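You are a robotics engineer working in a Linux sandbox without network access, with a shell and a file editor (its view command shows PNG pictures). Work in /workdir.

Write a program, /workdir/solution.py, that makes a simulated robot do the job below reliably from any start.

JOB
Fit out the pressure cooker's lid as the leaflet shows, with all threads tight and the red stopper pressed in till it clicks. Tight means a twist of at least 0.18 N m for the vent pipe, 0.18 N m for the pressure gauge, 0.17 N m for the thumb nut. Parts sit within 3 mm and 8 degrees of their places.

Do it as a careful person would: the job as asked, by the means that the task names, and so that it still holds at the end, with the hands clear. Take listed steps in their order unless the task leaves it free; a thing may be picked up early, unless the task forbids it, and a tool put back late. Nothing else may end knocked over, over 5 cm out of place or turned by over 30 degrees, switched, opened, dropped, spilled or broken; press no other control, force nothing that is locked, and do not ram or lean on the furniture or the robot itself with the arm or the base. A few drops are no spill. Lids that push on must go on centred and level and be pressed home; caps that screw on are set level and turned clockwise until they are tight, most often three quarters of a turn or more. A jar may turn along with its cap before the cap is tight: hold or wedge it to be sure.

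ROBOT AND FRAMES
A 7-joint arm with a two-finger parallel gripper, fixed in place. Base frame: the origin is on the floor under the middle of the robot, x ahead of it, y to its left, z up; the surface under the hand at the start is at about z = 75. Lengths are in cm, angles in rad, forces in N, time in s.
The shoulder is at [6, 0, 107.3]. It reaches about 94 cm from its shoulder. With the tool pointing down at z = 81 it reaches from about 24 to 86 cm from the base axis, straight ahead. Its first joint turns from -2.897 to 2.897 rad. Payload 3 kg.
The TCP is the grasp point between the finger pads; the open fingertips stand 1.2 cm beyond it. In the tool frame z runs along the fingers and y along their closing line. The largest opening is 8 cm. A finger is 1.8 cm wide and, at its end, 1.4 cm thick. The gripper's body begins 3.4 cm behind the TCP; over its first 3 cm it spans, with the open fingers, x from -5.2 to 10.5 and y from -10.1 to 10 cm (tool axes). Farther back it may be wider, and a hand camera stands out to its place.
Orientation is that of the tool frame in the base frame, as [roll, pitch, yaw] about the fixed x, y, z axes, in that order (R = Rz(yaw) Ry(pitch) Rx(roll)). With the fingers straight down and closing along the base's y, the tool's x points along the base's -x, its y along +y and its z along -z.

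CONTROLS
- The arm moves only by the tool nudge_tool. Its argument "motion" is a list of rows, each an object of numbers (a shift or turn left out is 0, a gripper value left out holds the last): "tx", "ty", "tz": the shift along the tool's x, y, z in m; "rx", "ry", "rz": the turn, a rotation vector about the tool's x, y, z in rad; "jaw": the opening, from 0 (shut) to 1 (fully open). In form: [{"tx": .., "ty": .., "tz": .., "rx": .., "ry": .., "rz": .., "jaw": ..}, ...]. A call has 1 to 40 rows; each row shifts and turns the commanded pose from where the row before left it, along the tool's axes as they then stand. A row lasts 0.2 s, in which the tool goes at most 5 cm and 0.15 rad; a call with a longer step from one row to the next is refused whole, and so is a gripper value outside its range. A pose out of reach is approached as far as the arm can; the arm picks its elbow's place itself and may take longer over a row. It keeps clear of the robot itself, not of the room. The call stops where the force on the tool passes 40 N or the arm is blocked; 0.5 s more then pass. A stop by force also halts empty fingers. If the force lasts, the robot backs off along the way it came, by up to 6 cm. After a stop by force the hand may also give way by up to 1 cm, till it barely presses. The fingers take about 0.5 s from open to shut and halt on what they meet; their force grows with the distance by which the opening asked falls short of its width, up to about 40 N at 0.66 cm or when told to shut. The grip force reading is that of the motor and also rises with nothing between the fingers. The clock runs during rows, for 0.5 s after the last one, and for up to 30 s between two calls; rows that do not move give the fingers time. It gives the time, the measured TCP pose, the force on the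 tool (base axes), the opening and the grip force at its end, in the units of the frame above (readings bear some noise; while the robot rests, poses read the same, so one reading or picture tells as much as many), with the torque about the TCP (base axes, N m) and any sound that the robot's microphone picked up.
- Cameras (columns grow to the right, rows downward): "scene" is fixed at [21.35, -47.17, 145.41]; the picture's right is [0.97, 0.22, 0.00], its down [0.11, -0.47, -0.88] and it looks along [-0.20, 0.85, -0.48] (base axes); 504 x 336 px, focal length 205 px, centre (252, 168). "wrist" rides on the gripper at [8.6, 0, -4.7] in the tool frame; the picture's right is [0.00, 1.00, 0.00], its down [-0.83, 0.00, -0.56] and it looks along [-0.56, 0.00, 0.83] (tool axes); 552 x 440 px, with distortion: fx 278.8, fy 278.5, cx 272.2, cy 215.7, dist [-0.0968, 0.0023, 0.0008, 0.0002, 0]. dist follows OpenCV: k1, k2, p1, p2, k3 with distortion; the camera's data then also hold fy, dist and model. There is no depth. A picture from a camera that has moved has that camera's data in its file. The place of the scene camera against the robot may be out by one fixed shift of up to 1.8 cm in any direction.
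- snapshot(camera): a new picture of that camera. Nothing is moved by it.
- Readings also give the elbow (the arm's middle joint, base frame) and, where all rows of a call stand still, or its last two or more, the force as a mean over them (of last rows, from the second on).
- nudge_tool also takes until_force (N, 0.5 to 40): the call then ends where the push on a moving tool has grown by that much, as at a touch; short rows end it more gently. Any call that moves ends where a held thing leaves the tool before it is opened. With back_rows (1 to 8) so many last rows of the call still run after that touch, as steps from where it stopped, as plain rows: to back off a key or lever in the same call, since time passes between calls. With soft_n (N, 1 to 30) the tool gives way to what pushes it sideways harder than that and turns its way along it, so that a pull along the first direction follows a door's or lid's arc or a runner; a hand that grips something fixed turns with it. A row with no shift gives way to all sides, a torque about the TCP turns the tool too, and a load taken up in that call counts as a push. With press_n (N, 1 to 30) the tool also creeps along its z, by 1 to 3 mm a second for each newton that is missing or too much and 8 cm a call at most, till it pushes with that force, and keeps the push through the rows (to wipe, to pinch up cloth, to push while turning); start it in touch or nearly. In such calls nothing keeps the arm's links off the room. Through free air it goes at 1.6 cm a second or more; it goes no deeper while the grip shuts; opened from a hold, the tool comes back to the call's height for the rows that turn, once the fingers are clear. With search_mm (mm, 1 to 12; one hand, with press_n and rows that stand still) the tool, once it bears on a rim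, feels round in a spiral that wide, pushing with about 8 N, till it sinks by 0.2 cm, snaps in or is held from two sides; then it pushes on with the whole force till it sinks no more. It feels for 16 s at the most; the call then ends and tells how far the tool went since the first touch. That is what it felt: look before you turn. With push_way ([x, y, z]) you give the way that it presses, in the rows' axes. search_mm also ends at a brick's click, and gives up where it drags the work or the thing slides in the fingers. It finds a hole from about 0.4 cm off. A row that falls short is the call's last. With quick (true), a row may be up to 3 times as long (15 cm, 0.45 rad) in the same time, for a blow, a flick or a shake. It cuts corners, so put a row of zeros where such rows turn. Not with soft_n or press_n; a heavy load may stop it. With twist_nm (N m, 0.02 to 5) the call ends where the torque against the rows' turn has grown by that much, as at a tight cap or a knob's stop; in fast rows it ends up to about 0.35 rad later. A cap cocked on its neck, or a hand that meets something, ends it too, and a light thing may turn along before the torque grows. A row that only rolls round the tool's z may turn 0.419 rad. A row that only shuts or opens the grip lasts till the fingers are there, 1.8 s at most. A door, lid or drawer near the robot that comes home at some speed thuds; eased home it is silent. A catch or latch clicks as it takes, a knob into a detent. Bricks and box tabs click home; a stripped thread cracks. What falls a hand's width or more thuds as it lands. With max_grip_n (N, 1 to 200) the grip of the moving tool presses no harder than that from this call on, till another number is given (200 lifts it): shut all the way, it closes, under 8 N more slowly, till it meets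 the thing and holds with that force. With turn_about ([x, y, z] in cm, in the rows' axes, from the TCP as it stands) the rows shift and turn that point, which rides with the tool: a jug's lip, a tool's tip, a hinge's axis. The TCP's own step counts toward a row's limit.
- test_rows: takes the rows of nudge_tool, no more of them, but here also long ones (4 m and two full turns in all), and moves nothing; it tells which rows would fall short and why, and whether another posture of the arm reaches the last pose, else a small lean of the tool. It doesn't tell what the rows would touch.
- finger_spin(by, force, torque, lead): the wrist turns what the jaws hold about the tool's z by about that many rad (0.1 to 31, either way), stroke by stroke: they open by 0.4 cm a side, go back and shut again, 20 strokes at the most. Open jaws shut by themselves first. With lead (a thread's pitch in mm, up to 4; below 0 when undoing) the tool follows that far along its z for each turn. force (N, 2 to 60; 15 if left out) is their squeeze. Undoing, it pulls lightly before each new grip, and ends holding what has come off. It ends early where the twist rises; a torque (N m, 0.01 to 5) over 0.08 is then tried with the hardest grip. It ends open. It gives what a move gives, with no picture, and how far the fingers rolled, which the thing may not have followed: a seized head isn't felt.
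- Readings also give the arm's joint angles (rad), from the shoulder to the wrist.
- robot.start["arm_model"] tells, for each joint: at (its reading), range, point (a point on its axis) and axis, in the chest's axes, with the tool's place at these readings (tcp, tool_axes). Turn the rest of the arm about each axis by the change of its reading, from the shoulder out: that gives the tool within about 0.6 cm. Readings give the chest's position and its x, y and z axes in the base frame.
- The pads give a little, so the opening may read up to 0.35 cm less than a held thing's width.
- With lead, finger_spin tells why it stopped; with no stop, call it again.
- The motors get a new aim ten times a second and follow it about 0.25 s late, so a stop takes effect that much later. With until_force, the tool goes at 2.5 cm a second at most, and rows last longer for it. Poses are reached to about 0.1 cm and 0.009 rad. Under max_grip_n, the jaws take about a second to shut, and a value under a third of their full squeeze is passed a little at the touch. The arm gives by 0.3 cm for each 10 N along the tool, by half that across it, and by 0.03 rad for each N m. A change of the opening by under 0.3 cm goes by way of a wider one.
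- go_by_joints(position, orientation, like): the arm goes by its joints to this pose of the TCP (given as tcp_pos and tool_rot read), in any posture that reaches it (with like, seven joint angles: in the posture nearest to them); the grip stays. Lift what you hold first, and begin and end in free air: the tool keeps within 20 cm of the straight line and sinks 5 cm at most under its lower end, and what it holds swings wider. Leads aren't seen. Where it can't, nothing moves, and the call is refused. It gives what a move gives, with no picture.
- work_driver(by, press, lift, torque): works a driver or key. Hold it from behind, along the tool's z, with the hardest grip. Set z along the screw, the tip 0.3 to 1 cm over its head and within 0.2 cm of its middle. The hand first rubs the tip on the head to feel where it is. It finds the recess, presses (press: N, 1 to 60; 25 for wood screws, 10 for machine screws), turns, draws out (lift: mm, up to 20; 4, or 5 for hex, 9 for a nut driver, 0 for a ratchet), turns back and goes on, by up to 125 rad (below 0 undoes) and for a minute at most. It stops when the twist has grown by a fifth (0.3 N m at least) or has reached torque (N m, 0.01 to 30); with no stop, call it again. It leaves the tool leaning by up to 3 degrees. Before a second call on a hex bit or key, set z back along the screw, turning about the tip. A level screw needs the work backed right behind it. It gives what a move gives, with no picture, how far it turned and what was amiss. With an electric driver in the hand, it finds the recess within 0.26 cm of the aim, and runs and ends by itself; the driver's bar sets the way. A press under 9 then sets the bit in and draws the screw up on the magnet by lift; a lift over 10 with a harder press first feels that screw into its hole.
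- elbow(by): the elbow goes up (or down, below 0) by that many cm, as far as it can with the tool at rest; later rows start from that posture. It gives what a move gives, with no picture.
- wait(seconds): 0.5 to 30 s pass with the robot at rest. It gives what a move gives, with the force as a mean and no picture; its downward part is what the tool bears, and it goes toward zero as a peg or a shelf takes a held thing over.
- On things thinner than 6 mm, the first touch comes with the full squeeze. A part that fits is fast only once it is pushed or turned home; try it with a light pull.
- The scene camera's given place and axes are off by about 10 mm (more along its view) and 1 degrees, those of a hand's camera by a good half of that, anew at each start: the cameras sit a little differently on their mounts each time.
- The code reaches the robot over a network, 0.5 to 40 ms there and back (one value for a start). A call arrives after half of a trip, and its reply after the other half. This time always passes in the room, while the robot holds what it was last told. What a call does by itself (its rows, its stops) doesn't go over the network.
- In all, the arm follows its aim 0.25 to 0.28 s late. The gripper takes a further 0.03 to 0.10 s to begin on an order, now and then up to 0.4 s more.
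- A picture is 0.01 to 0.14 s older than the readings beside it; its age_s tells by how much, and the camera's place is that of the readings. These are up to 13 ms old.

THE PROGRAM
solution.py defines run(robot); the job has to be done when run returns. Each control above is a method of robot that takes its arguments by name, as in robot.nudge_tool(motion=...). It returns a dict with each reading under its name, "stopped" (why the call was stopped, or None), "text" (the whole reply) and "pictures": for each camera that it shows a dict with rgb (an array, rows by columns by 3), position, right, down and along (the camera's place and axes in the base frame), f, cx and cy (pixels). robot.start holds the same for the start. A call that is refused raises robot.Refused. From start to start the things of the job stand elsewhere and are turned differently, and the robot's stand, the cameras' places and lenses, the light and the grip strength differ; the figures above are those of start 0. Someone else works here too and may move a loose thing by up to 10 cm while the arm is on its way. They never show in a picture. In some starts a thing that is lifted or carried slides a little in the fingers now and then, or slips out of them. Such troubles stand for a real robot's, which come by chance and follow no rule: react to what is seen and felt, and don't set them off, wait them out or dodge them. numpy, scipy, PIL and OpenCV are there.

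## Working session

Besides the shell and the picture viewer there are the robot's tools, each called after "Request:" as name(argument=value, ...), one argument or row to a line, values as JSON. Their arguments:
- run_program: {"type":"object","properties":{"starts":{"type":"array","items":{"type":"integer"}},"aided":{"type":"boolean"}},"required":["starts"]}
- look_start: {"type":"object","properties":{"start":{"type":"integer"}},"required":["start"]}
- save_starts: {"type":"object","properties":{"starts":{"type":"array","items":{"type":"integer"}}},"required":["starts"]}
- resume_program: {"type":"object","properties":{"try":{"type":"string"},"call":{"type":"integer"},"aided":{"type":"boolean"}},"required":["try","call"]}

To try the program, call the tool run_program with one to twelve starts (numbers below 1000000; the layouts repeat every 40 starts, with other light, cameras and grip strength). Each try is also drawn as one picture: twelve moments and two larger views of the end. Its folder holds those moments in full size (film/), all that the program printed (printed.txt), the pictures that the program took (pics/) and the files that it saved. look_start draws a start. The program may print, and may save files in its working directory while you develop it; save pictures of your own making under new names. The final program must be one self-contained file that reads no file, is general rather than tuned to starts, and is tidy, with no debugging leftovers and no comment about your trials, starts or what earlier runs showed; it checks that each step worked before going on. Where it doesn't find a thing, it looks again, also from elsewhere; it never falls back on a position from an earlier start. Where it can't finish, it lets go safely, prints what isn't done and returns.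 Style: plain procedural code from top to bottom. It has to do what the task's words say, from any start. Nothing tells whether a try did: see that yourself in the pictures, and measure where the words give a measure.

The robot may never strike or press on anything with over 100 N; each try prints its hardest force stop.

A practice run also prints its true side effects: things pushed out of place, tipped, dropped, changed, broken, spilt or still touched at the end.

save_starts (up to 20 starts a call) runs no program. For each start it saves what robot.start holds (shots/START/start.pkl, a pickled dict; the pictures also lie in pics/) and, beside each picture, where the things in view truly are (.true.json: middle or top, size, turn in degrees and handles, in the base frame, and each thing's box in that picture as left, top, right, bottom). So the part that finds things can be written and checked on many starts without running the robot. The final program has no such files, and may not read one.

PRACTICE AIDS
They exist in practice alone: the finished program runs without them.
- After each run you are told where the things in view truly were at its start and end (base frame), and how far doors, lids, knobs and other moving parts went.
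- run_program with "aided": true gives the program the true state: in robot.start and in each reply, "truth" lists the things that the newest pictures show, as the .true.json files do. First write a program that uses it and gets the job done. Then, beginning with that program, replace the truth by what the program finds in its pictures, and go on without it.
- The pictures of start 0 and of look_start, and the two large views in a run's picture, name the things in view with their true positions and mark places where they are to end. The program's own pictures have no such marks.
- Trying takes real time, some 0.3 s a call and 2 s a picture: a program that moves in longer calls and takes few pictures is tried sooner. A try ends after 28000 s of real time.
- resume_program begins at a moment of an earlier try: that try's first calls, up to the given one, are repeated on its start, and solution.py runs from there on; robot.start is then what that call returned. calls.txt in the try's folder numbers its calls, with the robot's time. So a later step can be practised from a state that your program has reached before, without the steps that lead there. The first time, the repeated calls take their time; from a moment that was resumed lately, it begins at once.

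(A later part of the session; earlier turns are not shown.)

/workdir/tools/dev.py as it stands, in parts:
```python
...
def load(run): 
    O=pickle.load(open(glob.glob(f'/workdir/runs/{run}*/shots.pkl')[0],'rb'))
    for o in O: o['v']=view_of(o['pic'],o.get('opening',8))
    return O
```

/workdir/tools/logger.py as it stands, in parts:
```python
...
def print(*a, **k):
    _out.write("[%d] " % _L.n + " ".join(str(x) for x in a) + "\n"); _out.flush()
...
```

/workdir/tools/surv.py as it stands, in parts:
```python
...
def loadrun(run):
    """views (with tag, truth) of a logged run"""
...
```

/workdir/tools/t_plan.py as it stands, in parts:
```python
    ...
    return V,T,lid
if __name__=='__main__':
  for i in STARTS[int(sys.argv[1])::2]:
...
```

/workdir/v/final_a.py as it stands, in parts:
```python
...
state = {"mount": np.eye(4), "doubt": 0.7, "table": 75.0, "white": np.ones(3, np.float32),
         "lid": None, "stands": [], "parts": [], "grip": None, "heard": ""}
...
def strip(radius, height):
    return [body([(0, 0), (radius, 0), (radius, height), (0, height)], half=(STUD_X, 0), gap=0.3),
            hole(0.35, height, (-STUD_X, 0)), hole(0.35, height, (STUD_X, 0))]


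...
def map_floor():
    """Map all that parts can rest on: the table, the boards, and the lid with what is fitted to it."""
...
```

```bash
cd /workdir; cat src/s70_work.py; cat tools/stress.py tools/build.py tools/surv.py tools/showlog.py tools/brief.py
```

```text
# ---------------------------------------------------------------- handling the parts

def let_go(robot, margin=STROKE_GAP):
    """Open the fingers a little and draw them up."""
    grip, state["grip"] = state["grip"], None
    if grip:
        grip["part"]["pose"] = state["tool"] @ grip["held"]
        set_jaws(robot, grip["width"] + margin)
        move(robot, raised(state["aim"], 3), 0.5, until_force=6)


def pick_up(robot, part):
    """Grasp a part that has just been measured and lift it clear; tells whether it is in the hand."""
    grasp = plan_grasp(part)
    debug("grasp", grasp and (grasp["neat"], bool(grasp["direct"]), outof(grasp["held"], [0, 0, PARTS[part["name"]]["grips"][0][0]]), round(180 - np.degrees(tilt_of(grasp["held"]))), round(180 - np.degrees(tilt_of(grasp["tool"]))), round(grasp["opening"], 2), np.round(posture(grasp["tool"])[2:], 2)))  # DEV
    if grasp is None:
        return False
    tool = grasp["tool"]
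    measured_twice = any(close_to(tool, earlier, 1.2, np.pi) for earlier in part["tried"])
    part["tried"].append(tool)
    if not travel(robot, raised(tool, 3.5), grasp["opening"]):
        return False
    # A part that does not show from here has been moved, or is only hidden if it was found in the same place again.
    support = fit(SHAPES[part["name"]], part["pose"], [look(robot)], [0.1, 0.1, 0.1, 0.03, 0.03, 0.03], (3, 2))[1]
    debug("still there", support)  # DEV
    if support < 0.3 and not measured_twice:
        return False
    move(robot, tool, 0.35, until_force=4)
    if close_to(state["tool"], tool, 0.35, 0.04):
        set_jaws(robot, 0, max_grip_n=GRIP_FORCE)
        slip = (np.linalg.inv(state["tool"]) @ tool @ grasp["held"] - grasp["held"])[:3, 3]
        debug("gripped", state["opening"], grasp["width"], slip)  # DEV
        neat = grasp["neat"] and abs(state["opening"] + 0.12 - grasp["width"]) < 0.33
        if state["opening"] > 0.5:
            held = pose_of(grasp["held"][:3, :3], grasp["held"][:3, 3] + slip * [1, 0, 1])
            width = grasp["width"] if neat else round(state["opening"], 1)
            state["grip"] = {"part": part, "held": held, "width": width, "direct": neat and grasp["direct"]}
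            if neat or not grasp["neat"]:
                reply = move(robot, raised(state["aim"], 2.5), 0.5, until_force=8)
                if not reply["stopped"] and reply["contact_force"][2] > -3.5 and state["grip"]:
                    part["tried"].pop()
                    return True
                if state["grip"]:
                    move(robot, tool, 0.3, until_force=4)
            debug("lift failed", state["tool"][:3, 3] - tool[:3, 3], state["opening"])  # DEV
            let_go(robot, grasp["opening"] - state["opening"])
            return False
        set_jaws(robot, grasp["opening"])
    debug("pick failed", state["tool"][:3, 3] - tool[:3, 3], state["opening"])  # DEV
    move(robot, raised(state["aim"], 3), 0.5, until_force=6)
    return False


def set_down(robot):
    """Put the held part on a clear spot, as upright as can be, to take it up anew."""
    grip = state["grip"]
    tool = plan_set_down(grip["part"], grip["held"], grip["width"])
    debug("set down", tool is not None and (tool[:3, 3], round(np.degrees(tilt_of(tool @ grip["held"]))), round(180 - np.degrees(tilt_of(tool))), np.round(posture(tool)[2:], 2)))  # DEV
    if tool is None or not travel(robot, raised(tool, 2.5)):
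        below = outof(state["aim"] @ grip["held"], skin_of(grip["part"]["name"]))
        tool = raised(state["aim"], -np.min(below[:, 2] - ground_at(obstacles(grip["part"]), below)))
    if state["grip"]:
        move(robot, raised(tool, -0.1), 0.2, until_force=3)
        debug("put at", state["tool"][:3, 3] - tool[:3, 3])  # DEV
        let_go(robot, 1.4)


def line_up(robot, part):
    """Hold the part over its seat by what the camera shows; gives the tool's pose there and how far to stay up."""
    grip, facts, tool = state["grip"], PARTS[part["name"]], None
    for _ in range(5):
        better, short, cost = plan_seat(part, grip["held"], grip["width"], maps_of(obstacles(part)), tool)
        if np.isinf(cost) or not grip["direct"]:
            return None
        if tool is not None and close_to(better, tool, 0.4, 0.05):
            debug("lined up", better[:3, 3] - tool[:3, 3], short)  # DEV
            return better, short
        tool = better
        if not travel(robot, raised(tool, facts["mouth"] - facts["seat"] + 2.2)):
            return None
        view = look(robot)
        grip["held"] = held_as_seen(grip, view)
        if not follow_lid([view]):
            if not find_lid_again(robot) or not state["grip"]:
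                return None
            tool = None
    return None


def feel_for_hole(robot):
    down = state["aim"][:3, :3].T @ -UP
    act(robot, "nudge_tool", motion=[{}] * 4, press_n=3, search_mm=3, push_way=down.tolist())
    state["aim"] = state["tool"]
    check_grip(robot)


def slide_home(robot, part, tool, short):
    """Lower the held part along its guide, down to its seat or its thread; tells whether it went in."""
    facts, snaps = PARTS[part["name"]], part["name"] == "stopper"
    if short and facts["fall"] and not snaps:
        # It settles by its own weight, so the fingers can open well clear of the lid.
        short += 0.1
    entry, lowest, firm = facts["mouth"] - facts["seat"], max(short, facts["thread"]), CLICK_FORCE if snaps else 7
    move(robot, raised(tool, entry + 0.5), 0.5, until_force=3)
    for attempt, (step, force) in enumerate([(0.15, 4), (0.07, 7), (0.07, firm), (0.07, firm)]):
        if state["grip"]:
            goal = raised(state["aim"], tool[2, 3] + (short or -0.03 * force) - state["aim"][2, 3])
            move(robot, goal, step, until_force=force, soft_n=1)
            state["aim"] = state["tool"]
        height = state["tool"][2, 3] - tool[2, 3]
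        debug("slid to", height, state["tool"][:2, 3] - tool[:2, 3])  # DEV
        if height < lowest + 0.22 or not state["grip"]:
            break
        if height > entry - 0.4 and attempt in (1, 2):
            feel_for_hole(robot)
            debug("felt", state["tool"][:3, 3] - tool[:3, 3])  # DEV
    if state["grip"] and part["name"] == "thumb nut" and height < facts["thread"] - 0.35:
        # It has slid past its thread, so it is upside down.
        state["grip"].update(held=turned_over(part["name"], state["grip"]["held"]), direct=False)
        return False
    return bool(state["grip"]) and height < max(entry - 0.4, lowest + 0.22)


def start_thread(robot, part):
    """Give the held part its first turn, pressing it lightly on its thread."""
    axis, part["turned"] = upright((state["aim"] @ state["grip"]["held"])[:3, 3]), 0.0
    angles = np.arange(0, min(part["strokes"][1] - 0.2, 1.2), 0.12)
    poses = [axis @ upright(-0.1 * UP, -angle) @ np.linalg.inv(axis) @ state["aim"] for angle in angles]
    follow(robot, poses, twist_nm=0.15)


def insert(robot, part):
    """Bring the held part onto its seat or its thread and let go; tells whether it got that far."""
    for _ in range(3):
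        found = state["grip"] and line_up(robot, part)
        if not found:
            return False
        if slide_home(robot, part, *found):
            if PARTS[part["name"]]["twist"]:
                start_thread(robot, part)
            let_go(robot)
            return True
    return False


def roll_back(robot, start, width):
    """Open the fingers and return to the start of the stroke; tells whether they had still been on the part."""
    on_part = abs(state["opening"] + 0.1 - width) < 0.4
    follow(robot, [state["aim"], rolled(state["aim"], yaw_of(state["aim"]) - yaw_of(start)), start], width + STROKE_GAP)
    trim_aim()
    return on_part


def stroke(robot, span, width, twist):
    """Grip the part and turn it through the span; tells whether that twist stopped it."""
    # The fingers slip on a narrow part before its thread can strip; a wide one is turned slowly and held lightly.
    rows = int(span / (0.4 if width < 3 else 0.15)) + 1
    pressed = raised(state["aim"], -0.04 - 0.02 * span)
    poses = [state["aim"]] + [rolled(pressed, angle) for angle in np.linspace(0, span, rows + 1)]
    reply = follow(robot, poses, 0, twist_nm=twist, max_grip_n=90 / width)
    debug("stroke", twist, state["tool"][:3, 3] - pressed[:3, 3], reply["contact_force"], reply["moment"][2], reply["opening"], bool(reply["stopped"]))  # DEV
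    return bool(reply["stopped"])


def twist_borne(robot, span, width, enough):
    """Turn the gripped part in small steps, till it bears enough twist over several; gives the most it bore."""
    set_jaws(robot, 0, max_grip_n=HARDEST_GRIP)
    start, angle, twists, most = state["aim"], 0.0, [0.0] * 3, 0.0
    while most < enough and angle < min(span - 0.1, 1.4 if max(twists) > SEATING_TWIST else 0.8):
        angle += 0.04 if max(twists[-2:]) > SEATING_TWIST else 0.1
        reply = follow(robot, [rolled(start, angle)])
        if abs(reply["opening"] + 0.1 - width) > 0.4 or np.hypot(*reply["contact_force"][:2]) > 12:
            break
        twists.append(reply["moment"][2])
        most = max(most, min(np.mean(twists[-4:]), np.median(twists[-4:])))
    debug("twists", np.array(twists[3:]), most)  # DEV
    return most


def screw_tight(robot, part):
    """Run a part down its thread, stroke by stroke, and tighten it; tells whether it bore the twist."""
    facts, (start, span) = PARTS[part["name"]], part["strokes"]
    start, width, enough = seat_of(part) @ start, facts["grips"][0][2], facts["twist"] + TWIST_MARGIN
    middle = rolled(start, min(span / 2, 0.7))
    if not travel(robot, raised(middle, 3), width + STROKE_GAP):
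        return False
    on_part, borne, turned, slips = not move(robot, middle, 0.4, until_force=4)["stopped"], 0.0, 0.0, 0
    if on_part:
        roll_back(robot, start, width)
    while on_part and borne < enough and turned < MOST_TURN and slips < 2:
        stopped = stroke(robot, span, width, 0.13)
        on_part, turned = roll_back(robot, start, width), turned + span
        if stopped and on_part:
            twist = twist_borne(robot, span, width, enough)
            on_part, borne = roll_back(robot, start, width), max(borne, twist)
            # Where a weak grip slips first, each further stroke still takes the thread on a little.
            if SEATING_TWIST < twist < enough:
                slips += 1
                for _ in range(round(6 / span)):
                    if on_part:
                        stroke(robot, span, width, 0.3)
                        on_part = roll_back(robot, start, width)
    move(robot, raised(state["aim"], 3), 0.5, until_force=6)
    part["turned"] += turned
    return borne > facts["twist"]


def press_home(robot, part):
    """Press on the top of a part with the shut fingers; tells whether it bore more than the force of a click."""
    top = np.vstack(pieces_of(SHAPES[part["name"]]))[:, 2].max()
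    tools = seat_of(part) @ spins_of(part["name"]) @ pose_of(DOWN, (top + FINGER_TIP) * UP)
    short, crowding = room_for(tools, 0, 0, maps_of(obstacles(part)))
    tool = tools[np.argmin(strain(tools) + 10 * short + crowding)]
    if not travel(robot, raised(tool, part["pose"][2, 3] - seat_of(part)[2, 3] + 0.8), 0.01):
        return False
    stopped = move(robot, raised(tool, -1.2), 0.09, until_force=CLICK_FORCE + 8)["stopped"]
    debug("pressed", state["tool"][:3, 3] - tool[:3, 3], state["heard"])  # DEV
    move(robot, raised(state["aim"], 3), 1)
    return bool(stopped)


def clicked():
    return "snap" in state["heard"] or "click" in state["heard"]


def caught(part):
    """Whether a part is already held by its thread or its catch, so that lifting it would lift the lid."""
    facts, offset = PARTS[part["name"]], np.linalg.inv(seat_of(part)) @ part["pose"]
    if np.hypot(*offset[:2, 3]) > 0.4 or tilt_of(offset) > 0.2:
        return False
    if facts["twist"]:
        return offset[2, 3] < facts["thread"] + (0.2 if part["turned"] < MOST_TURN else -0.2)
    return part["name"] == "stopper" and offset[2, 3] < 0.3


def make_fast(robot, part):
    """Screw or press home a part that stands on its guide; tells whether it is then seen on its seat and is fast."""
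    threaded, snaps = bool(PARTS[part["name"]]["twist"]), part["name"] == "stopper"
    fast = screw_tight(robot, part) if threaded else clicked() or not snaps
    offset = inspect(robot, part)
    for _ in range(2 if threaded or snaps else 0):
        if fast and seated(offset) or offset is None or tilt_of(offset) > 0.2 or part["turned"] > MOST_TURN:
            break
        fast = screw_tight(robot, part) if threaded else press_home(robot, part) or clicked()
        offset = inspect(robot, part)
    if fast and seated(offset):
        part["seat"] = upright(offset[:3, 3] + [*part["place"], PARTS[part["name"]]["seat"]])
        map_floor()
    return part["seat"] is not None


def fit_part(robot, part):
    """One step of the leaflet; tells whether the part ends fast on its seat."""
    if PARTS[part["name"]]["twist"]:
        part["strokes"] = plan_strokes(part)
    for _ in range(12):
        checkpoint(part)  # DEV
        state["heard"] = ""
        if not locate(robot, part):
            break
        if caught(part):
            if make_fast(robot, part) or part["turned"] > MOST_TURN:
                break
        elif pick_up(robot, part):
            if insert(robot, part):
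                if make_fast(robot, part):
                    break
            elif state["grip"]:
                set_down(robot)
    return part["seat"] is not None


def all_in_place(robot):
    """Look the finished lid over; parts that are no longer on their seats count as not fitted."""
    views = views_of_lid(robot)
    if not follow_lid(views) and find_lid_again(robot):
        views = views_of_lid(robot)
    for part in state["parts"]:
        covered = part["name"] in ("washer", "heat shield", "vent pipe")
        if not covered and not seated(offset_on_seat(part, views)) and not seated(inspect(robot, part)):
            part["seat"] = None
            map_floor()
    return all(part["seat"] is not None for part in state["parts"])


def find_things(robot):
    """Find the lid and then all else on the table; tells whether the lid was found."""
    lid_views = measure_lid(robot, view_of(robot.start["pictures"]["wrist"], state["opening"]))
    if lid_views is not None:
        take_stock(robot, lid_views)
    return lid_views is not None


def follow_leaflet(robot):
    """Take the leaflet's steps in their order, up to the first that fails, and look the result over."""
    for _ in range(3):
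        if not all(part["seat"] is not None or fit_part(robot, part) for part in state["parts"]) or all_in_place(robot):
            break


def clear_hand(robot):
    """Put down whatever is still held, and take the hand away from the lid."""
    if state["grip"]:
        set_down(robot)
    travel(robot, hand_down(state["lid"][:3, 3] + 22 * UP, bearing_of(state["lid"][:3, 3])), WIDEST)


def run(robot):
    note(robot.start)
    state["aim"] = state["tool"]
    state["shoulder"] = np.add(robot.start["chest position"], robot.start["arm_model"]["point"][0])
    state["parts"] = [{"name": name, "place": place, "pose": None, "seat": None, "tried": [], "turned": 0.0}
                      for name, place in LEAFLET_STEPS]
    if not find_things(robot):
        print("Not done: the lid was not found, so no part is fitted.")
        return
    for stage in (follow_leaflet, clear_hand):
        try:
            stage(robot)
        except robot.Refused as refusal:
            print("The robot refused a call:", refusal)
            state["aim"] = state["tool"]
    missing = [part["name"] for part in state["parts"] if part["seat"] is None]
    if missing:
        print("Not done: these parts are not seated and fast: " + ", ".join(missing) + ".")
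    else:
        print("Done: all parts are seated, the threads are tight and the stopper is home.")
_NAMES={'washer':'fibre washer','weight':'valve weight','handle':'lid handle','gauge':'pressure gauge','stopper':'safety stopper'}
_DROPS={"heat shield":4,"handle":4}
_insert,_locate,_pick=insert,locate,pick_up
_G={}
def locate(robot,part):
    ok=_locate(robot,part)
    tt=[t for t in (_L.truth or []) if t['name']==_NAMES.get(part['name'],part['name'])]
    if ok and tt:
        m=middle_of(part['name'],part['pose']);t=min(tt,key=lambda t:np.linalg.norm(m-t['centre']))
        debug("CHECK",part['name'],part.get('drops',0),'err',np.linalg.norm(m-t['centre']),'tilt',round(np.degrees(tilt_of(part['pose']))),t.get('tilt'),t['centre'],t['yaw'])
    elif not ok: debug("CHECK",part['name'],part.get('drops',0),'LOST')
    if ok: part.setdefault('origin',part['pose'][:3,3].copy())
    return ok
def insert(robot,part):
    rng=_G.setdefault('rng',np.random.default_rng(int(abs(state['lid'][0,3])*1e4)))
    grip=state['grip']
    if part.setdefault('drops',0)>=_DROPS.get(part['name'],1) or not grip or not grip['direct']:
        if part['name'] in ('thumb nut','weight') and part['drops'] and grip and grip['direct']:
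            part['enough']=True;return False
        return _insert(robot,part)
    part['drops']+=1;facts=PARTS[part['name']]
    tool=plan_seat(part,grip['held'],grip['width'],maps_of(obstacles(part)))[0]
    if tool is None: return False
    t=rng.uniform(.2,1.0)
    goal=raised(tool,facts['mouth']-facts['seat']+2.2)
    goal[:2,3]=part['origin'][:2]*(1-t)+t*goal[:2,3]+rng.normal(0,1.5,2)
    goal[2,3]=goal[2,3]*t+(1-t)*80
    if not facts['round']: goal=rolled(goal,rng.normal(0,.3))
    goal=raised(goal,lifts_for(goal[None],state['opening'])[0])
    if travel(robot,goal) and state['grip']:
        state['grip']=None;part['pose']=state['tool']@grip['held']
        set_jaws(robot,min(grip['width']+.6,8));act(robot,'wait',seconds=1.2)
        debug('DROPPED',part['name'],t,state['tool'][:3,3])
    return False
def fit_part(robot, part):
    if PARTS[part["name"]]["twist"]: part["strokes"] = plan_strokes(part)
    n=0;d=0
    while n<12 and not part.get('enough'):
        n+=1
        if part.get('drops',0)!=d: d=part['drops'];n=max(n-3,1)
        checkpoint(part);state["heard"] = ""
        if not locate(robot, part): break
        if caught(part):
            if make_fast(robot, part) or part["turned"] > MOST_TURN: break
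        elif pick_up(robot, part):
            if insert(robot, part):
                if make_fast(robot, part): break
            elif state["grip"]: set_down(robot)
    debug('RESULT',part['name'],part["seat"] is not None or bool(part.get('enough')),n)
def follow_leaflet(robot):
    for part in state['parts']:
        if part['seat'] is None: fit_part(robot,part)
"""build.py [state.pkl [extra.py]] : development build with the logger"""
import sys,glob,base64,zlib
s=''.join(open(f).read() for f in sorted(glob.glob('/workdir/src/s*.py')))
if len(sys.argv)>2: s+='\n\n'+open(sys.argv[2]).read()
l=open('/workdir/tools/logger.py').read()
if len(sys.argv)>1 and sys.argv[1]!='-': l=l.replace('_RESUME = None','_RESUME = %r'%base64.b64encode(zlib.compress(open(sys.argv[1],'rb').read())).decode())
open('/workdir/solution.py','w').write(s+l);compile(s+l,'solution','exec')
exec(open('/workdir/tools/dev.py').read())
import json
def loadrun(run):
    """views (with tag, truth) of a logged run"""
    L=[json.loads(l) for l in open(f'{run}/log.jsonl')]
    snaps=[l for l in L if l['call']=='snapshot' and l['args'].get('camera')=='wrist']
    files=sorted(glob.glob(f'{run}/pics/*_wrist.json'))
    V=[];T={}
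    for f,l in zip(files,[L[0]]+snaps):
        p=json.load(open(f));p['rgb']=cv2.imread(f[:-4]+'png')[...,::-1].copy()
        v=view_of(p,l.get('opening') or 8.0);v['tag']=l.get('tag','start');v['truth']=l.get('truth') or [];v['rgb']=p['rgb'];v['n']=l['n'];v['mount']=l.get('mount');V.append(v)
        for t in v['truth']: T[(t['name'],tuple(t['centre']))]=t
    arm=L[0]['arm']
    state['shoulder']=np.array([6,0,107.31])
    return V,list(T.values()),arm
STARTS=[1,5,7,8,9,15,20,27,30,33,34,38]
def survey(i): return loadrun(f'/workdir/data/012_start{i}')
CAL=pickle.load(open('/workdir/v/cal.pkl','rb'))
def calsurvey(i):
    V,T,arm=survey(i);lid,state['mount']=CAL[i];state['doubt']=.25;state['table']=lid[2,3]-3.8;state['lid']=lid;state['white']=np.ones(3,np.float32)
    g=np.vstack([laid_out(v,level_grid(lid[:3,3],12,.5))[0].reshape(-1,3) for v in V[1:7]]);g=g[(g.min(1)>30)&(g.max(1)<235)];state['white']=np.median(g/g[:,1:2],axis=0)
    return V,T,lid
def ortho(views,pose,hx,hy,px=.1,mode='median'):
    xs=np.arange(-hx,hx,px);ys=np.arange(hy,-hy,-px)
    P=outof(pose,np.dstack([*np.meshgrid(xs,ys),np.zeros((len(ys),len(xs)))]))
    S=[]
    for v in views:
        u=project(v,P);im=sample(v['image'],u);im[in_picture(v,u)<.9]=np.nan;S.append(im)
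    import warnings;warnings.simplefilter('ignore')
    return np.nan_to_num(np.nanmedian(S,axis=0)).clip(0,255).astype(np.uint8)
def tr(T,name): return [t for t in T if t['name']==name]
NAMES={'fibre washer':'washer','valve weight':'weight','lock pin':'lock pin','heat shield':'heat shield','lid handle':'handle','vent pipe':'vent pipe','pressure gauge':'gauge','safety stopper':'stopper','thumb nut':'thumb nut'}
def groups(V,T):
    G={}
    for v in V[18:]: G.setdefault(v['tag'],[]).append(v)
    for tag,vs in G.items():
        *n,x,y=tag.split();n=' '.join(n);t=min(tr(T,n),key=lambda t:np.hypot(t['centre'][0]-float(x),t['centre'][1]-float(y)))
        yield NAMES[n],t,vs
INV={v:k for k,v in NAMES.items()}
def world(i):
    V,T,lid=calsurvey(i);W={}
    for k in (0,1): W.update(pickle.load(open(f'/workdir/v/world{k}.pkl','rb')))
    state.update(W[i]);map_floor();return V,T,lid
import sys,json,re
run,a,b=sys.argv[1],int(sys.argv[2]),int(sys.argv[3]);only=sys.argv[4] if len(sys.argv)>4 else None
for l in open(f'/workdir/runs/{run}/log.jsonl'):
    l=json.loads(l)
    if a<=l['n']<=b and (not only or l['call']==only):
        t=[x for x in l['text'].split('\n') if not x.startswith(('joint','elbow','chest'))]
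        t='|'.join(t).replace('contact_force','F').replace('tcp_pos','p').replace('tool_rot','R').replace('grasp_force','g').replace('opening','o').replace('moment','M').replace(', ',',').replace(': ',':').replace('clock:','').replace('the force on the tool changed by as much as was asked','FORCE').replace("; the commanded pose now lies on the row's line,as far along as the tool got",'').replace('fingers rolled','rolled').replace('mean force','mF')
        print(l['n'],l['call'][:6],{k:v for k,v in l.get('args',{}).items() if k not in('camera','push_way')} if not only else '',t[:260])
"""brief.py RUN... : only the unusual lines of the notes"""
import sys,re,glob
for run in sys.argv[1:]:
  for d in sorted(glob.glob(f'/workdir/runs/{run}')):
    print('#####',d.split('/')[-1]);last=None;out=[];cur=''
    for l in open(d+'/notes.txt'):
        l=l.rstrip();m=re.match(r'\[(\d+)\] (.*)',l)
        if not m: out.append(l);continue
        n,t=m.groups();w=t.split();f=[float(x) for x in re.findall(r'-?\d+\.?\d*(?:e-?\d+)?',t)];show=True
        if t.startswith('====='):
            cur=t.split(' t ')[0][6:];show=False;shown=False;head=f'[{n}] == {cur}';slid=0;continue
        elif w[0]=='found': show=f[0]<.5
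        elif w[0]=='calibrated': show=f[0]<.55
        elif w[0]=='close': show=f[0]<.55 or f[-1]>3.5
        elif w[0]=='grasp': show='(True, True' not in t and '(True, False' not in t
        elif w[0]=='still': show=f[0]<.5
        elif w[0]=='gripped': show=abs(f[0]+.1-f[1])>.22 or max(map(abs,f[2:]))>.22
        elif w[0]=='held': show=f[1]<.5 or f[1]>f[0]+.08 and (max(map(abs,f[2:5]))>.22 or abs(f[6])>5)
        elif w[0]=='lid': show=f[0]<.5 or max(map(abs,f[1:3]))>.3
        elif w[0]=='lined': show=f[-1]>.3
        elif w[0]=='slid': slid+=1;show=slid>3
        elif w[0]=='felt': show=max(map(abs,f[:2]))>.25
        elif w[0]=='set': t='set down tilt %s'%f[3:5];show=True
        elif w[0]=='strokes': show=f[1]<1.3 or 1.6<f[1]<2.8
        elif w[0]=='stroke': show=max(map(abs,f[4:7]))>8
        elif w[0]=='twists': t=f'twists n={len(f)-1} max {max(f[:-1]):.2f} borne {f[-1]:.2f}';show=f[-1]<.22 or max(f)>.5
        elif w[0]=='inspect': show=f[0]<.55 or max(map(abs,f[1:4]))>.15 or f[4]>4.5
        elif w[0]=='HEARD': show=not(cur=='stopper' and 'snap' in t)
        elif w[0]=='nut': show=f[0]<f[1]+.4
        elif w[0]=='put': show=max(map(abs,f))>.3
        if show:
            if cur and not shown: out.append(head);shown=True
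            out.append(f'   [{n}] '+re.sub(r'\s+',' ',t).replace('array','').replace('np.float64','')[:170])
    print('\n'.join(out))
```

```bash
cd /workdir; for s in 0 2 6 10; do echo "#### $s"; grep -n "" data/025_start$s/notes.txt | awk '/===== heat shield/{f=1} /RESULT heat shield/{print; f=0} f' | cut -d: -f2- | grep -v "^\[[0-9]*\] =====" | sed 's/array//g; s/np.float64//g; s/  */ /g' | cut -c1-150 | tail -22; done
```

```text
#### 0
[668] close heat shield 0.77 [60.43 22.03 76.77] 27.6
[668] CHECK heat shield 1 err 0.12 tilt 28 28 [60.5, 22.1, 76.7] 4.0
[668] grasp None
[677] close heat shield 0.77 [60.44 22.02 76.75] 27.4
[677] CHECK heat shield 1 err 0.12 tilt 27 28 [60.5, 22.1, 76.7] 4.0
[677] grasp None
[686] close heat shield 0.76 [60.44 22.03 76.74] 27.61
[686] CHECK heat shield 1 err 0.1 tilt 28 28 [60.5, 22.1, 76.7] 4.0
[686] grasp None
[695] close heat shield 0.78 [60.44 22. 76.81] 27.53
[695] CHECK heat shield 1 err 0.16 tilt 28 28 [60.5, 22.1, 76.7] 4.0
[695] grasp None
[704] close heat shield 0.77 [60.44 22.03 76.76] 27.86
[704] CHECK heat shield 1 err 0.11 tilt 28 28 [60.5, 22.1, 76.7] 4.0
[704] grasp None
[713] close heat shield 0.78 [60.44 22.02 76.76] 27.26
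[713] CHECK heat shield 1 err 0.12 tilt 27 28 [60.5, 22.1, 76.7] 4.0
[713] grasp None
[722] close heat shield 0.77 [60.43 22.01 76.75] 26.59
[722] CHECK heat shield 1 err 0.12 tilt 27 28 [60.5, 22.1, 76.7] 4.0
[722] grasp None
[722] RESULT heat shield False 12
#### 2
[641] close heat shield 0.78 [57.73 19.73 76.54] 27.78
[641] CHECK heat shield 1 err 0.1 tilt 28 28 [57.7, 19.8, 76.6] -151.0
[641] grasp None
[650] close heat shield 0.77 [57.74 19.74 76.56] 28.31
[650] CHECK heat shield 1 err 0.09 tilt 28 28 [57.7, 19.8, 76.6] -151.0
[650] grasp None
[659] close heat shield 0.77 [57.74 19.74 76.54] 28.16
[659] CHECK heat shield 1 err 0.09 tilt 28 28 [57.7, 19.8, 76.6] -151.0
[659] grasp None
[668] close heat shield 0.77 [57.74 19.74 76.56] 28.24
[668] CHECK heat shield 1 err 0.08 tilt 28 28 [57.7, 19.8, 76.6] -151.0
[668] grasp None
[677] close heat shield 0.77 [57.74 19.74 76.57] 27.87
[677] CHECK heat shield 1 err 0.08 tilt 28 28 [57.7, 19.8, 76.6] -151.0
[677] grasp None
[686] close heat shield 0.76 [57.74 19.74 76.55] 28.07
[686] CHECK heat shield 1 err 0.09 tilt 28 28 [57.7, 19.8, 76.6] -151.0
[686] grasp None
[695] close heat shield 0.76 [57.74 19.73 76.55] 27.72
[695] CHECK heat shield 1 err 0.1 tilt 28 28 [57.7, 19.8, 76.6] -151.0
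[695] grasp None
[695] RESULT heat shield False 12
#### 6
[725] still there 0.83
[727] gripped 3.14 3.16 [ 0.06 -0.03 -0.05]
[729] lift failed [-0.13 0.03 0.06] 3.14
[740] close heat shield 0.74 [61.2 33.78 79.23] 0.54
[740] CHECK heat shield 3 err 0.03 tilt 1 0 [61.2, 33.8, 79.2] 157.0
[740] grasp (True, True, ([0. , 0. , 0.9]), 0, 0, 4.56, ([ 0.95, 10.5 ]))
[743] still there 0.85
[745] gripped 3.14 3.16 [-0.07 0.03 -0.05]
[747] lift failed [0.01 0.01 0.16] 3.15
[758] close heat shield 0.72 [61.27 33.75 79.23] 0.15
[758] CHECK heat shield 3 err 0.09 tilt 0 0 [61.2, 33.8, 79.2] 157.0
[758] grasp (True, True, ([0., 0., 1.]), 8, 8, 4.56, ([-2.05, 10.78]))
[761] still there 0.82
[763] gripped 3.16 3.16 [ 0.03 -0.02 -0.08]
[765] lift failed [-0.04 0.09 0.03] 3.16
[776] close heat shield 0.74 [61.23 33.81 79.2 ] 0.49
[776] CHECK heat shield 3 err 0.03 tilt 0 0 [61.2, 33.8, 79.2] 157.0
[776] grasp (True, True, ([0. , 0. , 0.9]), 0, 0, 4.56, ([ 0.94, 10.58]))
[779] still there 0.82
[781] gripped 3.14 3.16 [-0.05 -0.04 -0.05]
[783] lift failed [0.05 0.08 0.15] 3.14
[785] RESULT heat shield False 12
#### 10
[618] gripped 3.15 3.16 [ 0.11 -0.05 -0.04]
[623] DROPPED heat shield 0.56 [51.61 -9.03 83.99]
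[632] close heat shield 0.15 [50.96 -8.17 80.89] 60.62
[642] nearby heat shield 0.0
[679] leaflet 0.51 [78.6 -7.6] -73.64
[679] surveyed for heat shield 0.36
[688] close heat shield 0.32 [ 48.17 -48.88 76.49] 95.87
[697] nearby heat shield 0.46
[706] close heat shield 0.22 [ 59.55 -59.74 76.39] 39.17
[715] nearby heat shield 0.21
[748] leaflet 0.48 [78.6 -7.6] -73.64
[748] surveyed for heat shield 0.4
[757] close heat shield 0.24 [ 56.25 -59.91 76.43] 38.86
[766] nearby heat shield 0.04
[799] leaflet 0.5 [78.6 -7.6] -73.64
[799] surveyed for heat shield 0.39
[808] close heat shield 0.25 [ 79.27 -47.53 76.51] 122.59
[817] nearby heat shield 0.45
[826] close heat shield 0.21 [ 55.94 -59.7 76.01] 19.71
[835] nearby heat shield 0.24
[835] CHECK heat shield 3 LOST
[835] RESULT heat shield False 1
```

```bash
cd /workdir; cat tools/logger.py tools/dev.py tools/final.py tools/sub.py tools/plain.py; ls data/025_start0 | head -80 | tr '\n' ' '
```

```text
import json as _json, time as _time
class _Log:
    def __init__(self, robot):
        self.r = robot; self.start = robot.start; self.Refused = robot.Refused; self.n = 0; self.clock = 0; self.t0 = _time.time()
        self.f = open("log.jsonl", "w"); self.truth = robot.start.get("truth")
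        self.f.write(_json.dumps(dict(n=0, call="start", text=robot.start["text"], truth=self.truth, arm=robot.start.get("arm_model"))) + "\n")
    def __getattr__(self, name):
        def call(**kw):
            r = getattr(self.r, name)(**kw); self.n += 1; self.clock = r.get('clock', self.clock)
            if "truth" in r: self.truth = r["truth"]
            if "heard" in r["text"]: print("HEARD", [l for l in r["text"].split("\n") if "heard" in l])
            if r.get("stopped") and not any(w in r["stopped"] for w in ("by as much as was asked", "torque grew by the amount", "it sank and bears")): print("STOP", r["stopped"][:150])
            a = {k: (len(v) if k == "motion" else v) for k, v in kw.items()}
            self.f.write(_json.dumps(dict(n=self.n, call=name, args=a, t=round(_time.time() - self.t0, 1), cpu=round(_time.process_time(), 1), text=r["text"], tag=state.get("tag"), opening=state.get("opening"),
                truth=r.get("truth") if name == "snapshot" else None, mount=state["mount"].tolist() if name == "snapshot" else None), default=lambda o: np.asarray(o).tolist()) + "\n"); self.f.flush()
            return r
        return call
import pickle as _pickle, base64 as _b64, zlib as _zlib
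_RESUME = None
def debug(*a):
    print(*[np.round(x, 2) if isinstance(x, (float, np.floating)) else x for x in a])
def checkpoint(part):
    state["tag"] = part["name"]; print("=====", part["name"], "t", round(_time.time() - _L.t0), "clock", _L.clock)
    _pickle.dump({k: v for k, v in state.items() if k != "floor"}, open("state_%04d.pkl" % _L.n, "wb"))
_find_things = find_things
def find_things(robot):
    if _RESUME is None: return _find_things(robot)
    now = {k: state[k] for k in ("tool", "opening", "elbow")}
    state.update(_pickle.loads(_zlib.decompress(_b64.b64decode(_RESUME)))); state.update(now)
    if not close_to(state["aim"], state["tool"], 0.3, 0.02): state["aim"] = state["tool"]
    for part in state["parts"]: part.setdefault("tried", []); part.setdefault("turned", 0.0)
    map_floor(); return True
_run = run
_out = open("notes.txt", "w")
def print(*a, **k):
    _out.write("[%d] " % _L.n + " ".join(str(x) for x in a) + "\n"); _out.flush()
def run(robot):
    global _L
    np.set_printoptions(precision=2, suppress=True, linewidth=200)
    _L = _Log(robot)
    try:
        _run(_L); print('END t', round(_time.time() - _L.t0), 'cpu', round(_time.process_time()), 'clock', _L.clock, 'rss', __import__('resource').getrusage(0).ru_maxrss // 1024, __import__('os').uname()[1])
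    except Exception:
        import traceback; print(traceback.format_exc()); raise
import sys,glob,pickle,time
sys.path.insert(0,'/workdir/tools')
from sheet import sheet
def debug(*a): print(' '.join(str(np.round(x,2)) if isinstance(x,(float,np.floating)) else str(x) for x in a))
for f in sorted(glob.glob('/workdir/src/s*.py')): exec(compile(open(f).read(),f,'exec'))
np.set_printoptions(precision=3,suppress=True,linewidth=160)
def draw(view,items,scale=3,crop=None,gamma=.8):
    im=cv2.resize((255*(view['image']/255)**gamma).astype(np.uint8),None,fx=scale,fy=scale,interpolation=cv2.INTER_CUBIC)
    allp=[]
    for shape,pose in items:
        P,px,n=outline(shape,pose,view);allp.append(px)
        for u in px: cv2.circle(im,tuple(np.round((u+.5)*scale-.5).astype(int).tolist()),0 if scale<3 else 1,(0,255,0) if len(allp)==1 else (255,0,255),-1)
    if crop:
        c=np.vstack(allp) if len(allp) and len(np.vstack(allp)) else project(view,items[0][1][:3,3][None])
        c=((c.min(0)+c.max(0))/2*scale).astype(int)
        im=cv2.getRectSubPix(im,(crop,crop),(float(c[0]),float(c[1])))
    return im
def mountvec(): return np.r_[state['mount'][:3,3],np.degrees(cv2.Rodrigues(state['mount'][:3,:3])[0].ravel())]
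def load(run): 
    O=pickle.load(open(glob.glob(f'/workdir/runs/{run}*/shots.pkl')[0],'rb'))
    for o in O: o['v']=view_of(o['pic'],o.get('opening',8))
    return O
"""final.py : the single file without development lines"""
import glob
s=''.join(open(f).read() for f in sorted(glob.glob('/workdir/src/s*.py')))
s=''.join(l for l in s.splitlines(True) if not l.rstrip().endswith('# DEV'))
compile(s,'solution','exec');open('/workdir/solution.py','w').write(s)
def sub(p,*pairs):
    p='/workdir/src/'+p;s=open(p).read()
    for a,b in pairs:
        assert s.count(a)==1,(a,s.count(a));s=s.replace(a,b)
    open(p,'w').write(s)
exec(open('/workdir/tools/surv.py').read())
def loadplain(run):
    C=[l.split() for l in open(run+'/calls.txt')]
    ns=[0]+[int(c[0]) for c in C if c[3]=='snapshot'];ts=[0]+[float(c[1]) for c in C if c[3]=='snapshot']
    V=[]
    for f,n,t in zip(sorted(glob.glob(f'{run}/pics/*_wrist.json')),ns,ts):
        p=json.load(open(f));p['rgb']=cv2.imread(f[:-4]+'png')[...,::-1].copy()
        v=view_of(p,8.0);v['rgb']=p['rgb'];v['n']=n;v['t']=t;V.append(v)
    state['shoulder']=np.array([6,0,107.31])
    state["parts"] = [{"name": name, "place": place, "pose": None, "seat": None, "tried": [], "turned": 0.0} for name, place in LEAFLET_STEPS]
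    lid,s=spot_lid(V[0]);lid,s=calibrate(lid,V[1:7])
    state.update(lid=lid, table=lid[2, 3] - LID_HEIGHT, doubt=0.25, white=light_on(lid, V[1:7]))
    state['stands']=find_stands(V[7:18]);map_floor()
    return V
calls.txt film film.png log.jsonl notes.txt pics printed.txt solution.py state_0051.pkl state_0070.pkl state_0099.pkl state_0117.pkl state_0146.pkl state_0165.pkl state_0184.pkl state_0224.pkl state_0242.pkl state_0264.pkl state_0325.pkl state_0344.pkl state_0364.pkl state_0418.pkl state_0436.pkl state_0475.pkl state_0497.pkl state_0526.pkl state_0544.pkl state_0575.pkl state_0596.pkl state_0623.pkl state_0632.pkl state_0641.pkl state_0650.pkl state_0659.pkl state_0668.pkl state_0677.pkl state_0686.pkl state_0695.pkl state_0704.pkl state_0713.pkl state_0722.pkl state_0740.pkl state_0760.pkl state_0780.pkl state_0799.pkl state_0817.pkl state_0853.pkl state_0891.pkl state_0933.pkl state_0982.pkl state_1032.pkl state_1085.pkl state_1122.pkl state_1141.pkl state_1179.pkl state_1198.pkl state_1217.pkl state_1235.pkl state_1255.pkl 
```

```bash
cd /workdir; cat > tools/sect.py <<'E'
"""sect.py RUN NAME : compact notes of one part"""
import sys,re
run,name=sys.argv[1:3];n=int(sys.argv[3]) if len(sys.argv)>3 else 14
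out=[];on=False;seen=None
for l in open(f'/workdir/data/{run}/notes.txt'):
    l=re.sub(r'\s+',' ',l.strip()).replace('array','').replace('np.float64','')
    if '=====' in l: on=name in l;continue
    if not on or 'still there' in l or ' close ' in l or ' leaflet ' in l: continue
    out.append(l[:140])
last=max([i for i,l in enumerate(out) if 'DROPPED' in l] or [0])
print('####',run);print('\n'.join(out[last:last+n]))
E
for s in 11 19 21 26 29 31; do python tools/sect.py 025_start$s "heat shield" 10; done; python tools/sect.py 025_start6 "heat shield" 10
```

```text
#### 025_start11
[1011] DROPPED heat shield 0.76 [41.01 30.93 84.64]
[1020] CHECK heat shield 4 err 0.08 tilt 173 180 [38.3, 29.8, 79.2] -68.0
[1020] grasp None
[1029] CHECK heat shield 4 err 0.06 tilt 180 180 [38.3, 29.8, 79.2] -68.0
[1029] grasp None
[1038] CHECK heat shield 4 err 0.05 tilt 180 180 [38.3, 29.8, 79.2] -68.0
[1038] grasp None
[1047] CHECK heat shield 4 err 0.06 tilt 180 180 [38.3, 29.8, 79.2] -68.0
[1047] grasp None
[1056] CHECK heat shield 4 err 0.06 tilt 180 180 [38.3, 29.8, 79.2] -68.0
#### 025_start19
[517] DROPPED heat shield 0.62 [46.79 21.61 84.42]
[535] nearby heat shield 0.75
[545] CHECK heat shield 2 err 0.1 tilt 27 28 [53.4, 18.4, 76.2] 71.0
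[545] grasp None
[555] CHECK heat shield 2 err 0.09 tilt 27 28 [53.4, 18.4, 76.2] 71.0
[555] grasp None
[565] CHECK heat shield 2 err 0.08 tilt 27 28 [53.4, 18.4, 76.2] 71.0
[565] grasp None
[575] CHECK heat shield 2 err 0.08 tilt 27 28 [53.4, 18.4, 76.2] 71.0
[575] grasp None
#### 025_start21
[609] DROPPED heat shield 0.84 [52.82 22.7 84.92]
[618] CHECK heat shield 4 err 0.12 tilt 0 0 [52.9, 22.8, 79.2] -58.0
[618] grasp None
[627] CHECK heat shield 4 err 0.13 tilt 1 0 [52.9, 22.8, 79.2] -58.0
[627] grasp None
[636] CHECK heat shield 4 err 0.14 tilt 0 0 [52.9, 22.8, 79.2] -58.0
[636] grasp None
[645] CHECK heat shield 4 err 0.11 tilt 0 0 [52.9, 22.8, 79.2] -58.0
[645] grasp None
[654] CHECK heat shield 4 err 0.13 tilt 0 0 [52.9, 22.8, 79.2] -58.0
#### 025_start26
[738] DROPPED heat shield 0.76 [50.73 28.57 84.66]
[747] CHECK heat shield 2 err 0.1 tilt 0 180 [49.0, 27.1, 79.2] -48.0
[747] grasp None
[756] CHECK heat shield 2 err 0.12 tilt 0 180 [49.0, 27.1, 79.2] -48.0
[756] grasp None
[765] CHECK heat shield 2 err 0.1 tilt 0 180 [49.0, 27.1, 79.2] -48.0
[765] grasp None
[774] CHECK heat shield 2 err 0.07 tilt 0 180 [49.0, 27.1, 79.2] -48.0
[774] grasp None
[783] CHECK heat shield 2 err 0.1 tilt 0 180 [49.0, 27.1, 79.2] -48.0
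#### 025_start29
[527] DROPPED heat shield 0.24 [65.52 19.17 83.32]
[536] CHECK heat shield 1 err 0.03 tilt 1 0 [65.4, 19.1, 76.2] -143.0
[536] grasp None
[546] CHECK heat shield 1 err 0.05 tilt 1 0 [65.4, 19.1, 76.2] -143.0
[546] grasp None
[555] CHECK heat shield 1 err 0.03 tilt 1 0 [65.4, 19.1, 76.2] -143.0
[555] grasp None
[565] CHECK heat shield 1 err 0.03 tilt 1 0 [65.4, 19.1, 76.2] -143.0
[565] grasp None
[575] CHECK heat shield 1 err 0.03 tilt 1 0 [65.4, 19.1, 76.2] -143.0
#### 025_start31
[497] DROPPED heat shield 0.81 [47.94 22.78 85.85]
[515] nearby heat shield 0.45
[524] CHECK heat shield 3 err 0.06 tilt 159 180 [49.1, 25.4, 79.2] 152.0
[524] grasp (False, False, ([-0.35, 0. , 1. ]), 159, 0, 8.0, ([0.69, 8.11]))
[529] gripped 3.75 7.2 [ 0.02 0.21 -0. ]
[531] lift failed [-0.02 -0.05 0.03] 3.71
[551] nearby heat shield 0.0
[584] surveyed for heat shield 0.42
[602] nearby heat shield 0.0
[635] surveyed for heat shield 0.41
#### 025_start6
[569] DROPPED heat shield 0.91 [60.28 32.57 84.68]
[578] CHECK heat shield 3 err 0.04 tilt 0 0 [61.3, 33.6, 79.2] 155.0
[578] grasp (True, True, ([0., 0., 1.]), 8, 8, 4.56, ([-2.02, 10.86]))
[583] gripped 3.12 3.16 [-0.02 0.06 0.12]
[585] lift failed [0.06 0.13 0.16] 3.09
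[596] CHECK heat shield 3 err 0.09 tilt 1 0 [61.3, 33.8, 79.2] 155.0
[596] grasp (True, True, ([0. , 0. , 0.9]), 0, 0, 4.56, ([ 0.97, 10.26]))
[601] gripped 3.12 3.16 [ 0. 0.04 -0. ]
[603] lift failed [0.12 0.02 0.26] 3.12
[614] CHECK heat shield 3 err 0.07 tilt 1 0 [61.4, 33.8, 79.2] 155.0
```

```bash
cd /workdir; for s in 10 26 29 19; do python tools/sect.py 025_start$s "handle" 12; done; for s in 10 19 2; do grep -n "RESULT thumb\|DROPPED thumb" data/025_start$s/notes.txt; done; grep RESULT data/025_start26/notes.txt
```

```text
#### 025_start10
[1012] DROPPED handle 0.43 [ 42.71 -18.26 85.35]
[1021] CHECK handle 3 err 0.05 tilt 97 97 [46.3, -16.2, 76.9] -63.0
[1021] grasp None
[1030] CHECK handle 3 err 0.05 tilt 97 97 [46.3, -16.2, 76.9] -63.0
[1030] grasp None
[1039] CHECK handle 3 err 0.06 tilt 97 97 [46.3, -16.2, 76.9] -63.0
[1039] grasp None
[1048] CHECK handle 3 err 0.04 tilt 97 97 [46.3, -16.2, 76.9] -63.0
[1048] grasp None
[1057] CHECK handle 3 err 0.04 tilt 97 97 [46.3, -16.2, 76.9] -63.0
[1057] grasp None
[1066] CHECK handle 3 err 0.05 tilt 97 97 [46.3, -16.2, 76.9] -63.0
#### 025_start26
[865] DROPPED handle 0.43 [62.68 24.14 85.41]
[883] nearby handle 0.69
[893] CHECK handle 1 err 0.07 tilt 93 93 [67.5, 26.0, 76.2] -94.0
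[893] grasp (True, False, ([0., 0., 1.]), 90, 3, 7.9, ([-2.7 , 8.66]))
[899] gripped 6.57 6.5 [ 0. 0.03 -0. ]
[900] set down (([71.77, 29.54, 79.58]), 40, 50, ([0.99, 5.28]))
[903] put at [-0.16 0.05 0.08]
[914] CHECK handle 1 err 0.06 tilt 93 93 [70.9, 31.4, 76.2] 22.0
[914] grasp (True, False, ([0.65, 0. , 0.45]), 105, 12, 7.9, ([1.43, 5.7 ]))
[919] gripped 6.58 6.5 [ 0.03 -0.03 -0. ]
[920] set down (([71.49, 30.21, 78.12]), 55, 50, ([0.99, 5.12]))
[922] put at [-0.08 0.02 0.1 ]
#### 025_start29
[790] DROPPED handle 0.78 [54.5 34.71 89.62]
[799] CHECK handle 4 err 0.03 tilt 93 93 [51.6, 36.9, 80.0] 44.0
[799] grasp (False, False, ([0. , 1.76, 0.55]), 93, 0, (6.5), ([-0.11, 10.91]))
[804] gripped 5.02 5.1 [ 0.03 0.2 -0. ]
[805] set down (([29.47, 61.63, 79.82]), 92, 22, ([-0.83, 2.87]))
[807] put at [ 0.18 -0.1 -0.02]
[818] CHECK handle 4 err 0.04 tilt 93 93 [29.7, 62.2, 77.0] 88.0
[818] grasp (True, False, ([0. , 0. , 0.75]), 45, 48, 7.9, ([-0.91, 6.43]))
[823] gripped 6.56 6.5 [ 0. 0.02 -0.09]
[824] set down (([28.08, 61.51, 80.52]), 3, 42, ([-2.11, 5.27]))
[827] put at [0.13 0.18 0.06]
[839] CHECK handle 4 err 0.07 tilt 1 0 [28.0, 61.9, 78.3] 45.0
#### 025_start19
[932] DROPPED handle 0.27 [59.37 18.14 85.56]
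[943] CHECK handle 4 err 0.08 tilt 0 0 [59.6, 18.0, 78.3] 158.0
[943] grasp (True, True, ([0. , 0. , 0.25]), 0, 0, 7.9, ([-0.86, 10.2 ]))
[948] gripped 6.54 6.5 [-0.02 -0.06 -0. ]
[952] held handle 0.74 0.75 [-0.02 0.02 0.01] [ 0.03 -0.23 -0.04]
[952] lid 0.78 [ 0.02 -0.01 -0. ] -0.12
[952] lined up [ 0.01 -0.02 0. ] 0.0
[954] slid to -0.17 [-0.05 -0.03]
[962] lid 0.68 [-0.01 0. -0. ] 0.05
[962] inspect handle 0.71 [ 0. -0.02 -0.77] 0.35 -0.27
[974] lid 0.66 [0.02 0. 0. ] 0.02
[974] inspect handle 0.71 [-0.02 -0.02 -0.78] 0.08 -0.3
357:[1141] DROPPED thumb nut 0.58 [53.23 -8.2  82.95]
444:[1331] RESULT thumb nut False 12
453:[1350] DROPPED thumb nut 0.91 [49.39 -0.35 84.83]
463:[1370] RESULT thumb nut True 1
557:[1588] RESULT thumb nut True 2
566:[1606] DROPPED thumb nut 0.78 [45.51 19.16 83.98]
617:[1734] RESULT thumb nut False 12
520:[1549] DROPPED thumb nut 0.45 [52.92 15.38 82.29]
581:[1657] RESULT thumb nut False 12
590:[1677] DROPPED thumb nut 0.89 [52.97 30.09 85.89]
619:[1755] RESULT thumb nut True 3
[177] RESULT washer False 12
[319] RESULT washer False 1
[436] RESULT vent pipe True 2
[581] RESULT gauge False 12
[629] RESULT stopper True 1
[680] RESULT lock pin True 1
[846] RESULT heat shield False 12
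[1116] RESULT handle False 12
[1155] RESULT thumb nut True 1
[1192] RESULT thumb nut True 1
[1271] RESULT weight True 2
```

```bash
cd /workdir; export OMP_NUM_THREADS=1 OPENBLAS_NUM_THREADS=1; cat tools/sheet.py; cat > v/cases.py <<'E'
exec(open('/workdir/tools/surv.py').read())
CASES=[(0,668,'heat shield'),(2,641,'heat shield'),(6,578,'heat shield'),(10,632,'heat shield'),(11,1020,'heat shield'),(19,555,'heat shield'),(21,618,'heat shield'),(26,747,'heat shield'),(29,536,'heat shield'),(31,524,'heat shield'),(10,1021,'handle'),(26,914,'handle'),(10,1331,'thumb nut'),(19,1734,'thumb nut'),(2,1657,'thumb nut'),(26,177,'washer')]
_R={}
def case(s,n,name):
    run=f'/workdir/data/025_start{s}'
    if s not in _R: _R.clear();_R[s]=loadrun(run)
    V,T,arm=_R[s]
    fs=sorted(glob.glob(run+'/state_*.pkl'));ns=[int(f[-8:-4]) for f in fs]
    k=min(i for i,m in enumerate(ns) if m>=n-(0))if ns[-1]>=n else len(ns)-1
    state.update(pickle.load(open(fs[k],'rb')));map_floor()
    vs=[v for v in V if v['n']<=n][-3:]
    part=[p for p in state['parts'] if p['name']==name and p['seat'] is None and not p.get('enough')]
    return part[0],vs,V
if __name__=='__main__':
    ims=[]
    for s,n,name in CASES:
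        part,vs,V=case(s,n,name)
        v=vs[1];im=(255*(v['image']/255)**.8).astype(np.uint8).copy()
        cv2.putText(im,f'{s} {n} {name}',(5,20),0,.7,(255,255,0),2);ims.append(cv2.resize(im,(440,350)))
    g=np.vstack([np.hstack(ims[i:i+4]) for i in range(0,16,4)])
    cv2.imwrite('/workdir/v/cases.png',g[...,::-1])
E
python v/cases.py
```

```text
import pickle,sys,numpy as np,cv2
def sheet(ims,cols,out,labels=None,scale=1):
    h=max(i.shape[0] for i in ims);w=max(i.shape[1] for i in ims)
    rows=(len(ims)+cols-1)//cols
    S=np.zeros((rows*h,cols*w,3),np.uint8)
    for k,i in enumerate(ims):
        if i.ndim==2:i=np.dstack([i]*3)
        r,c=divmod(k,cols);S[r*h:r*h+i.shape[0],c*w:c*w+i.shape[1]]=i
        if labels is not None: cv2.putText(S,str(labels[k]),(c*w+3,r*h+14),0,.5,(255,255,0),1)
    if scale!=1:S=cv2.resize(S,None,fx=scale,fy=scale,interpolation=cv2.INTER_CUBIC if scale>1 else cv2.INTER_AREA)
    cv2.imwrite(out,S[...,::-1])
```

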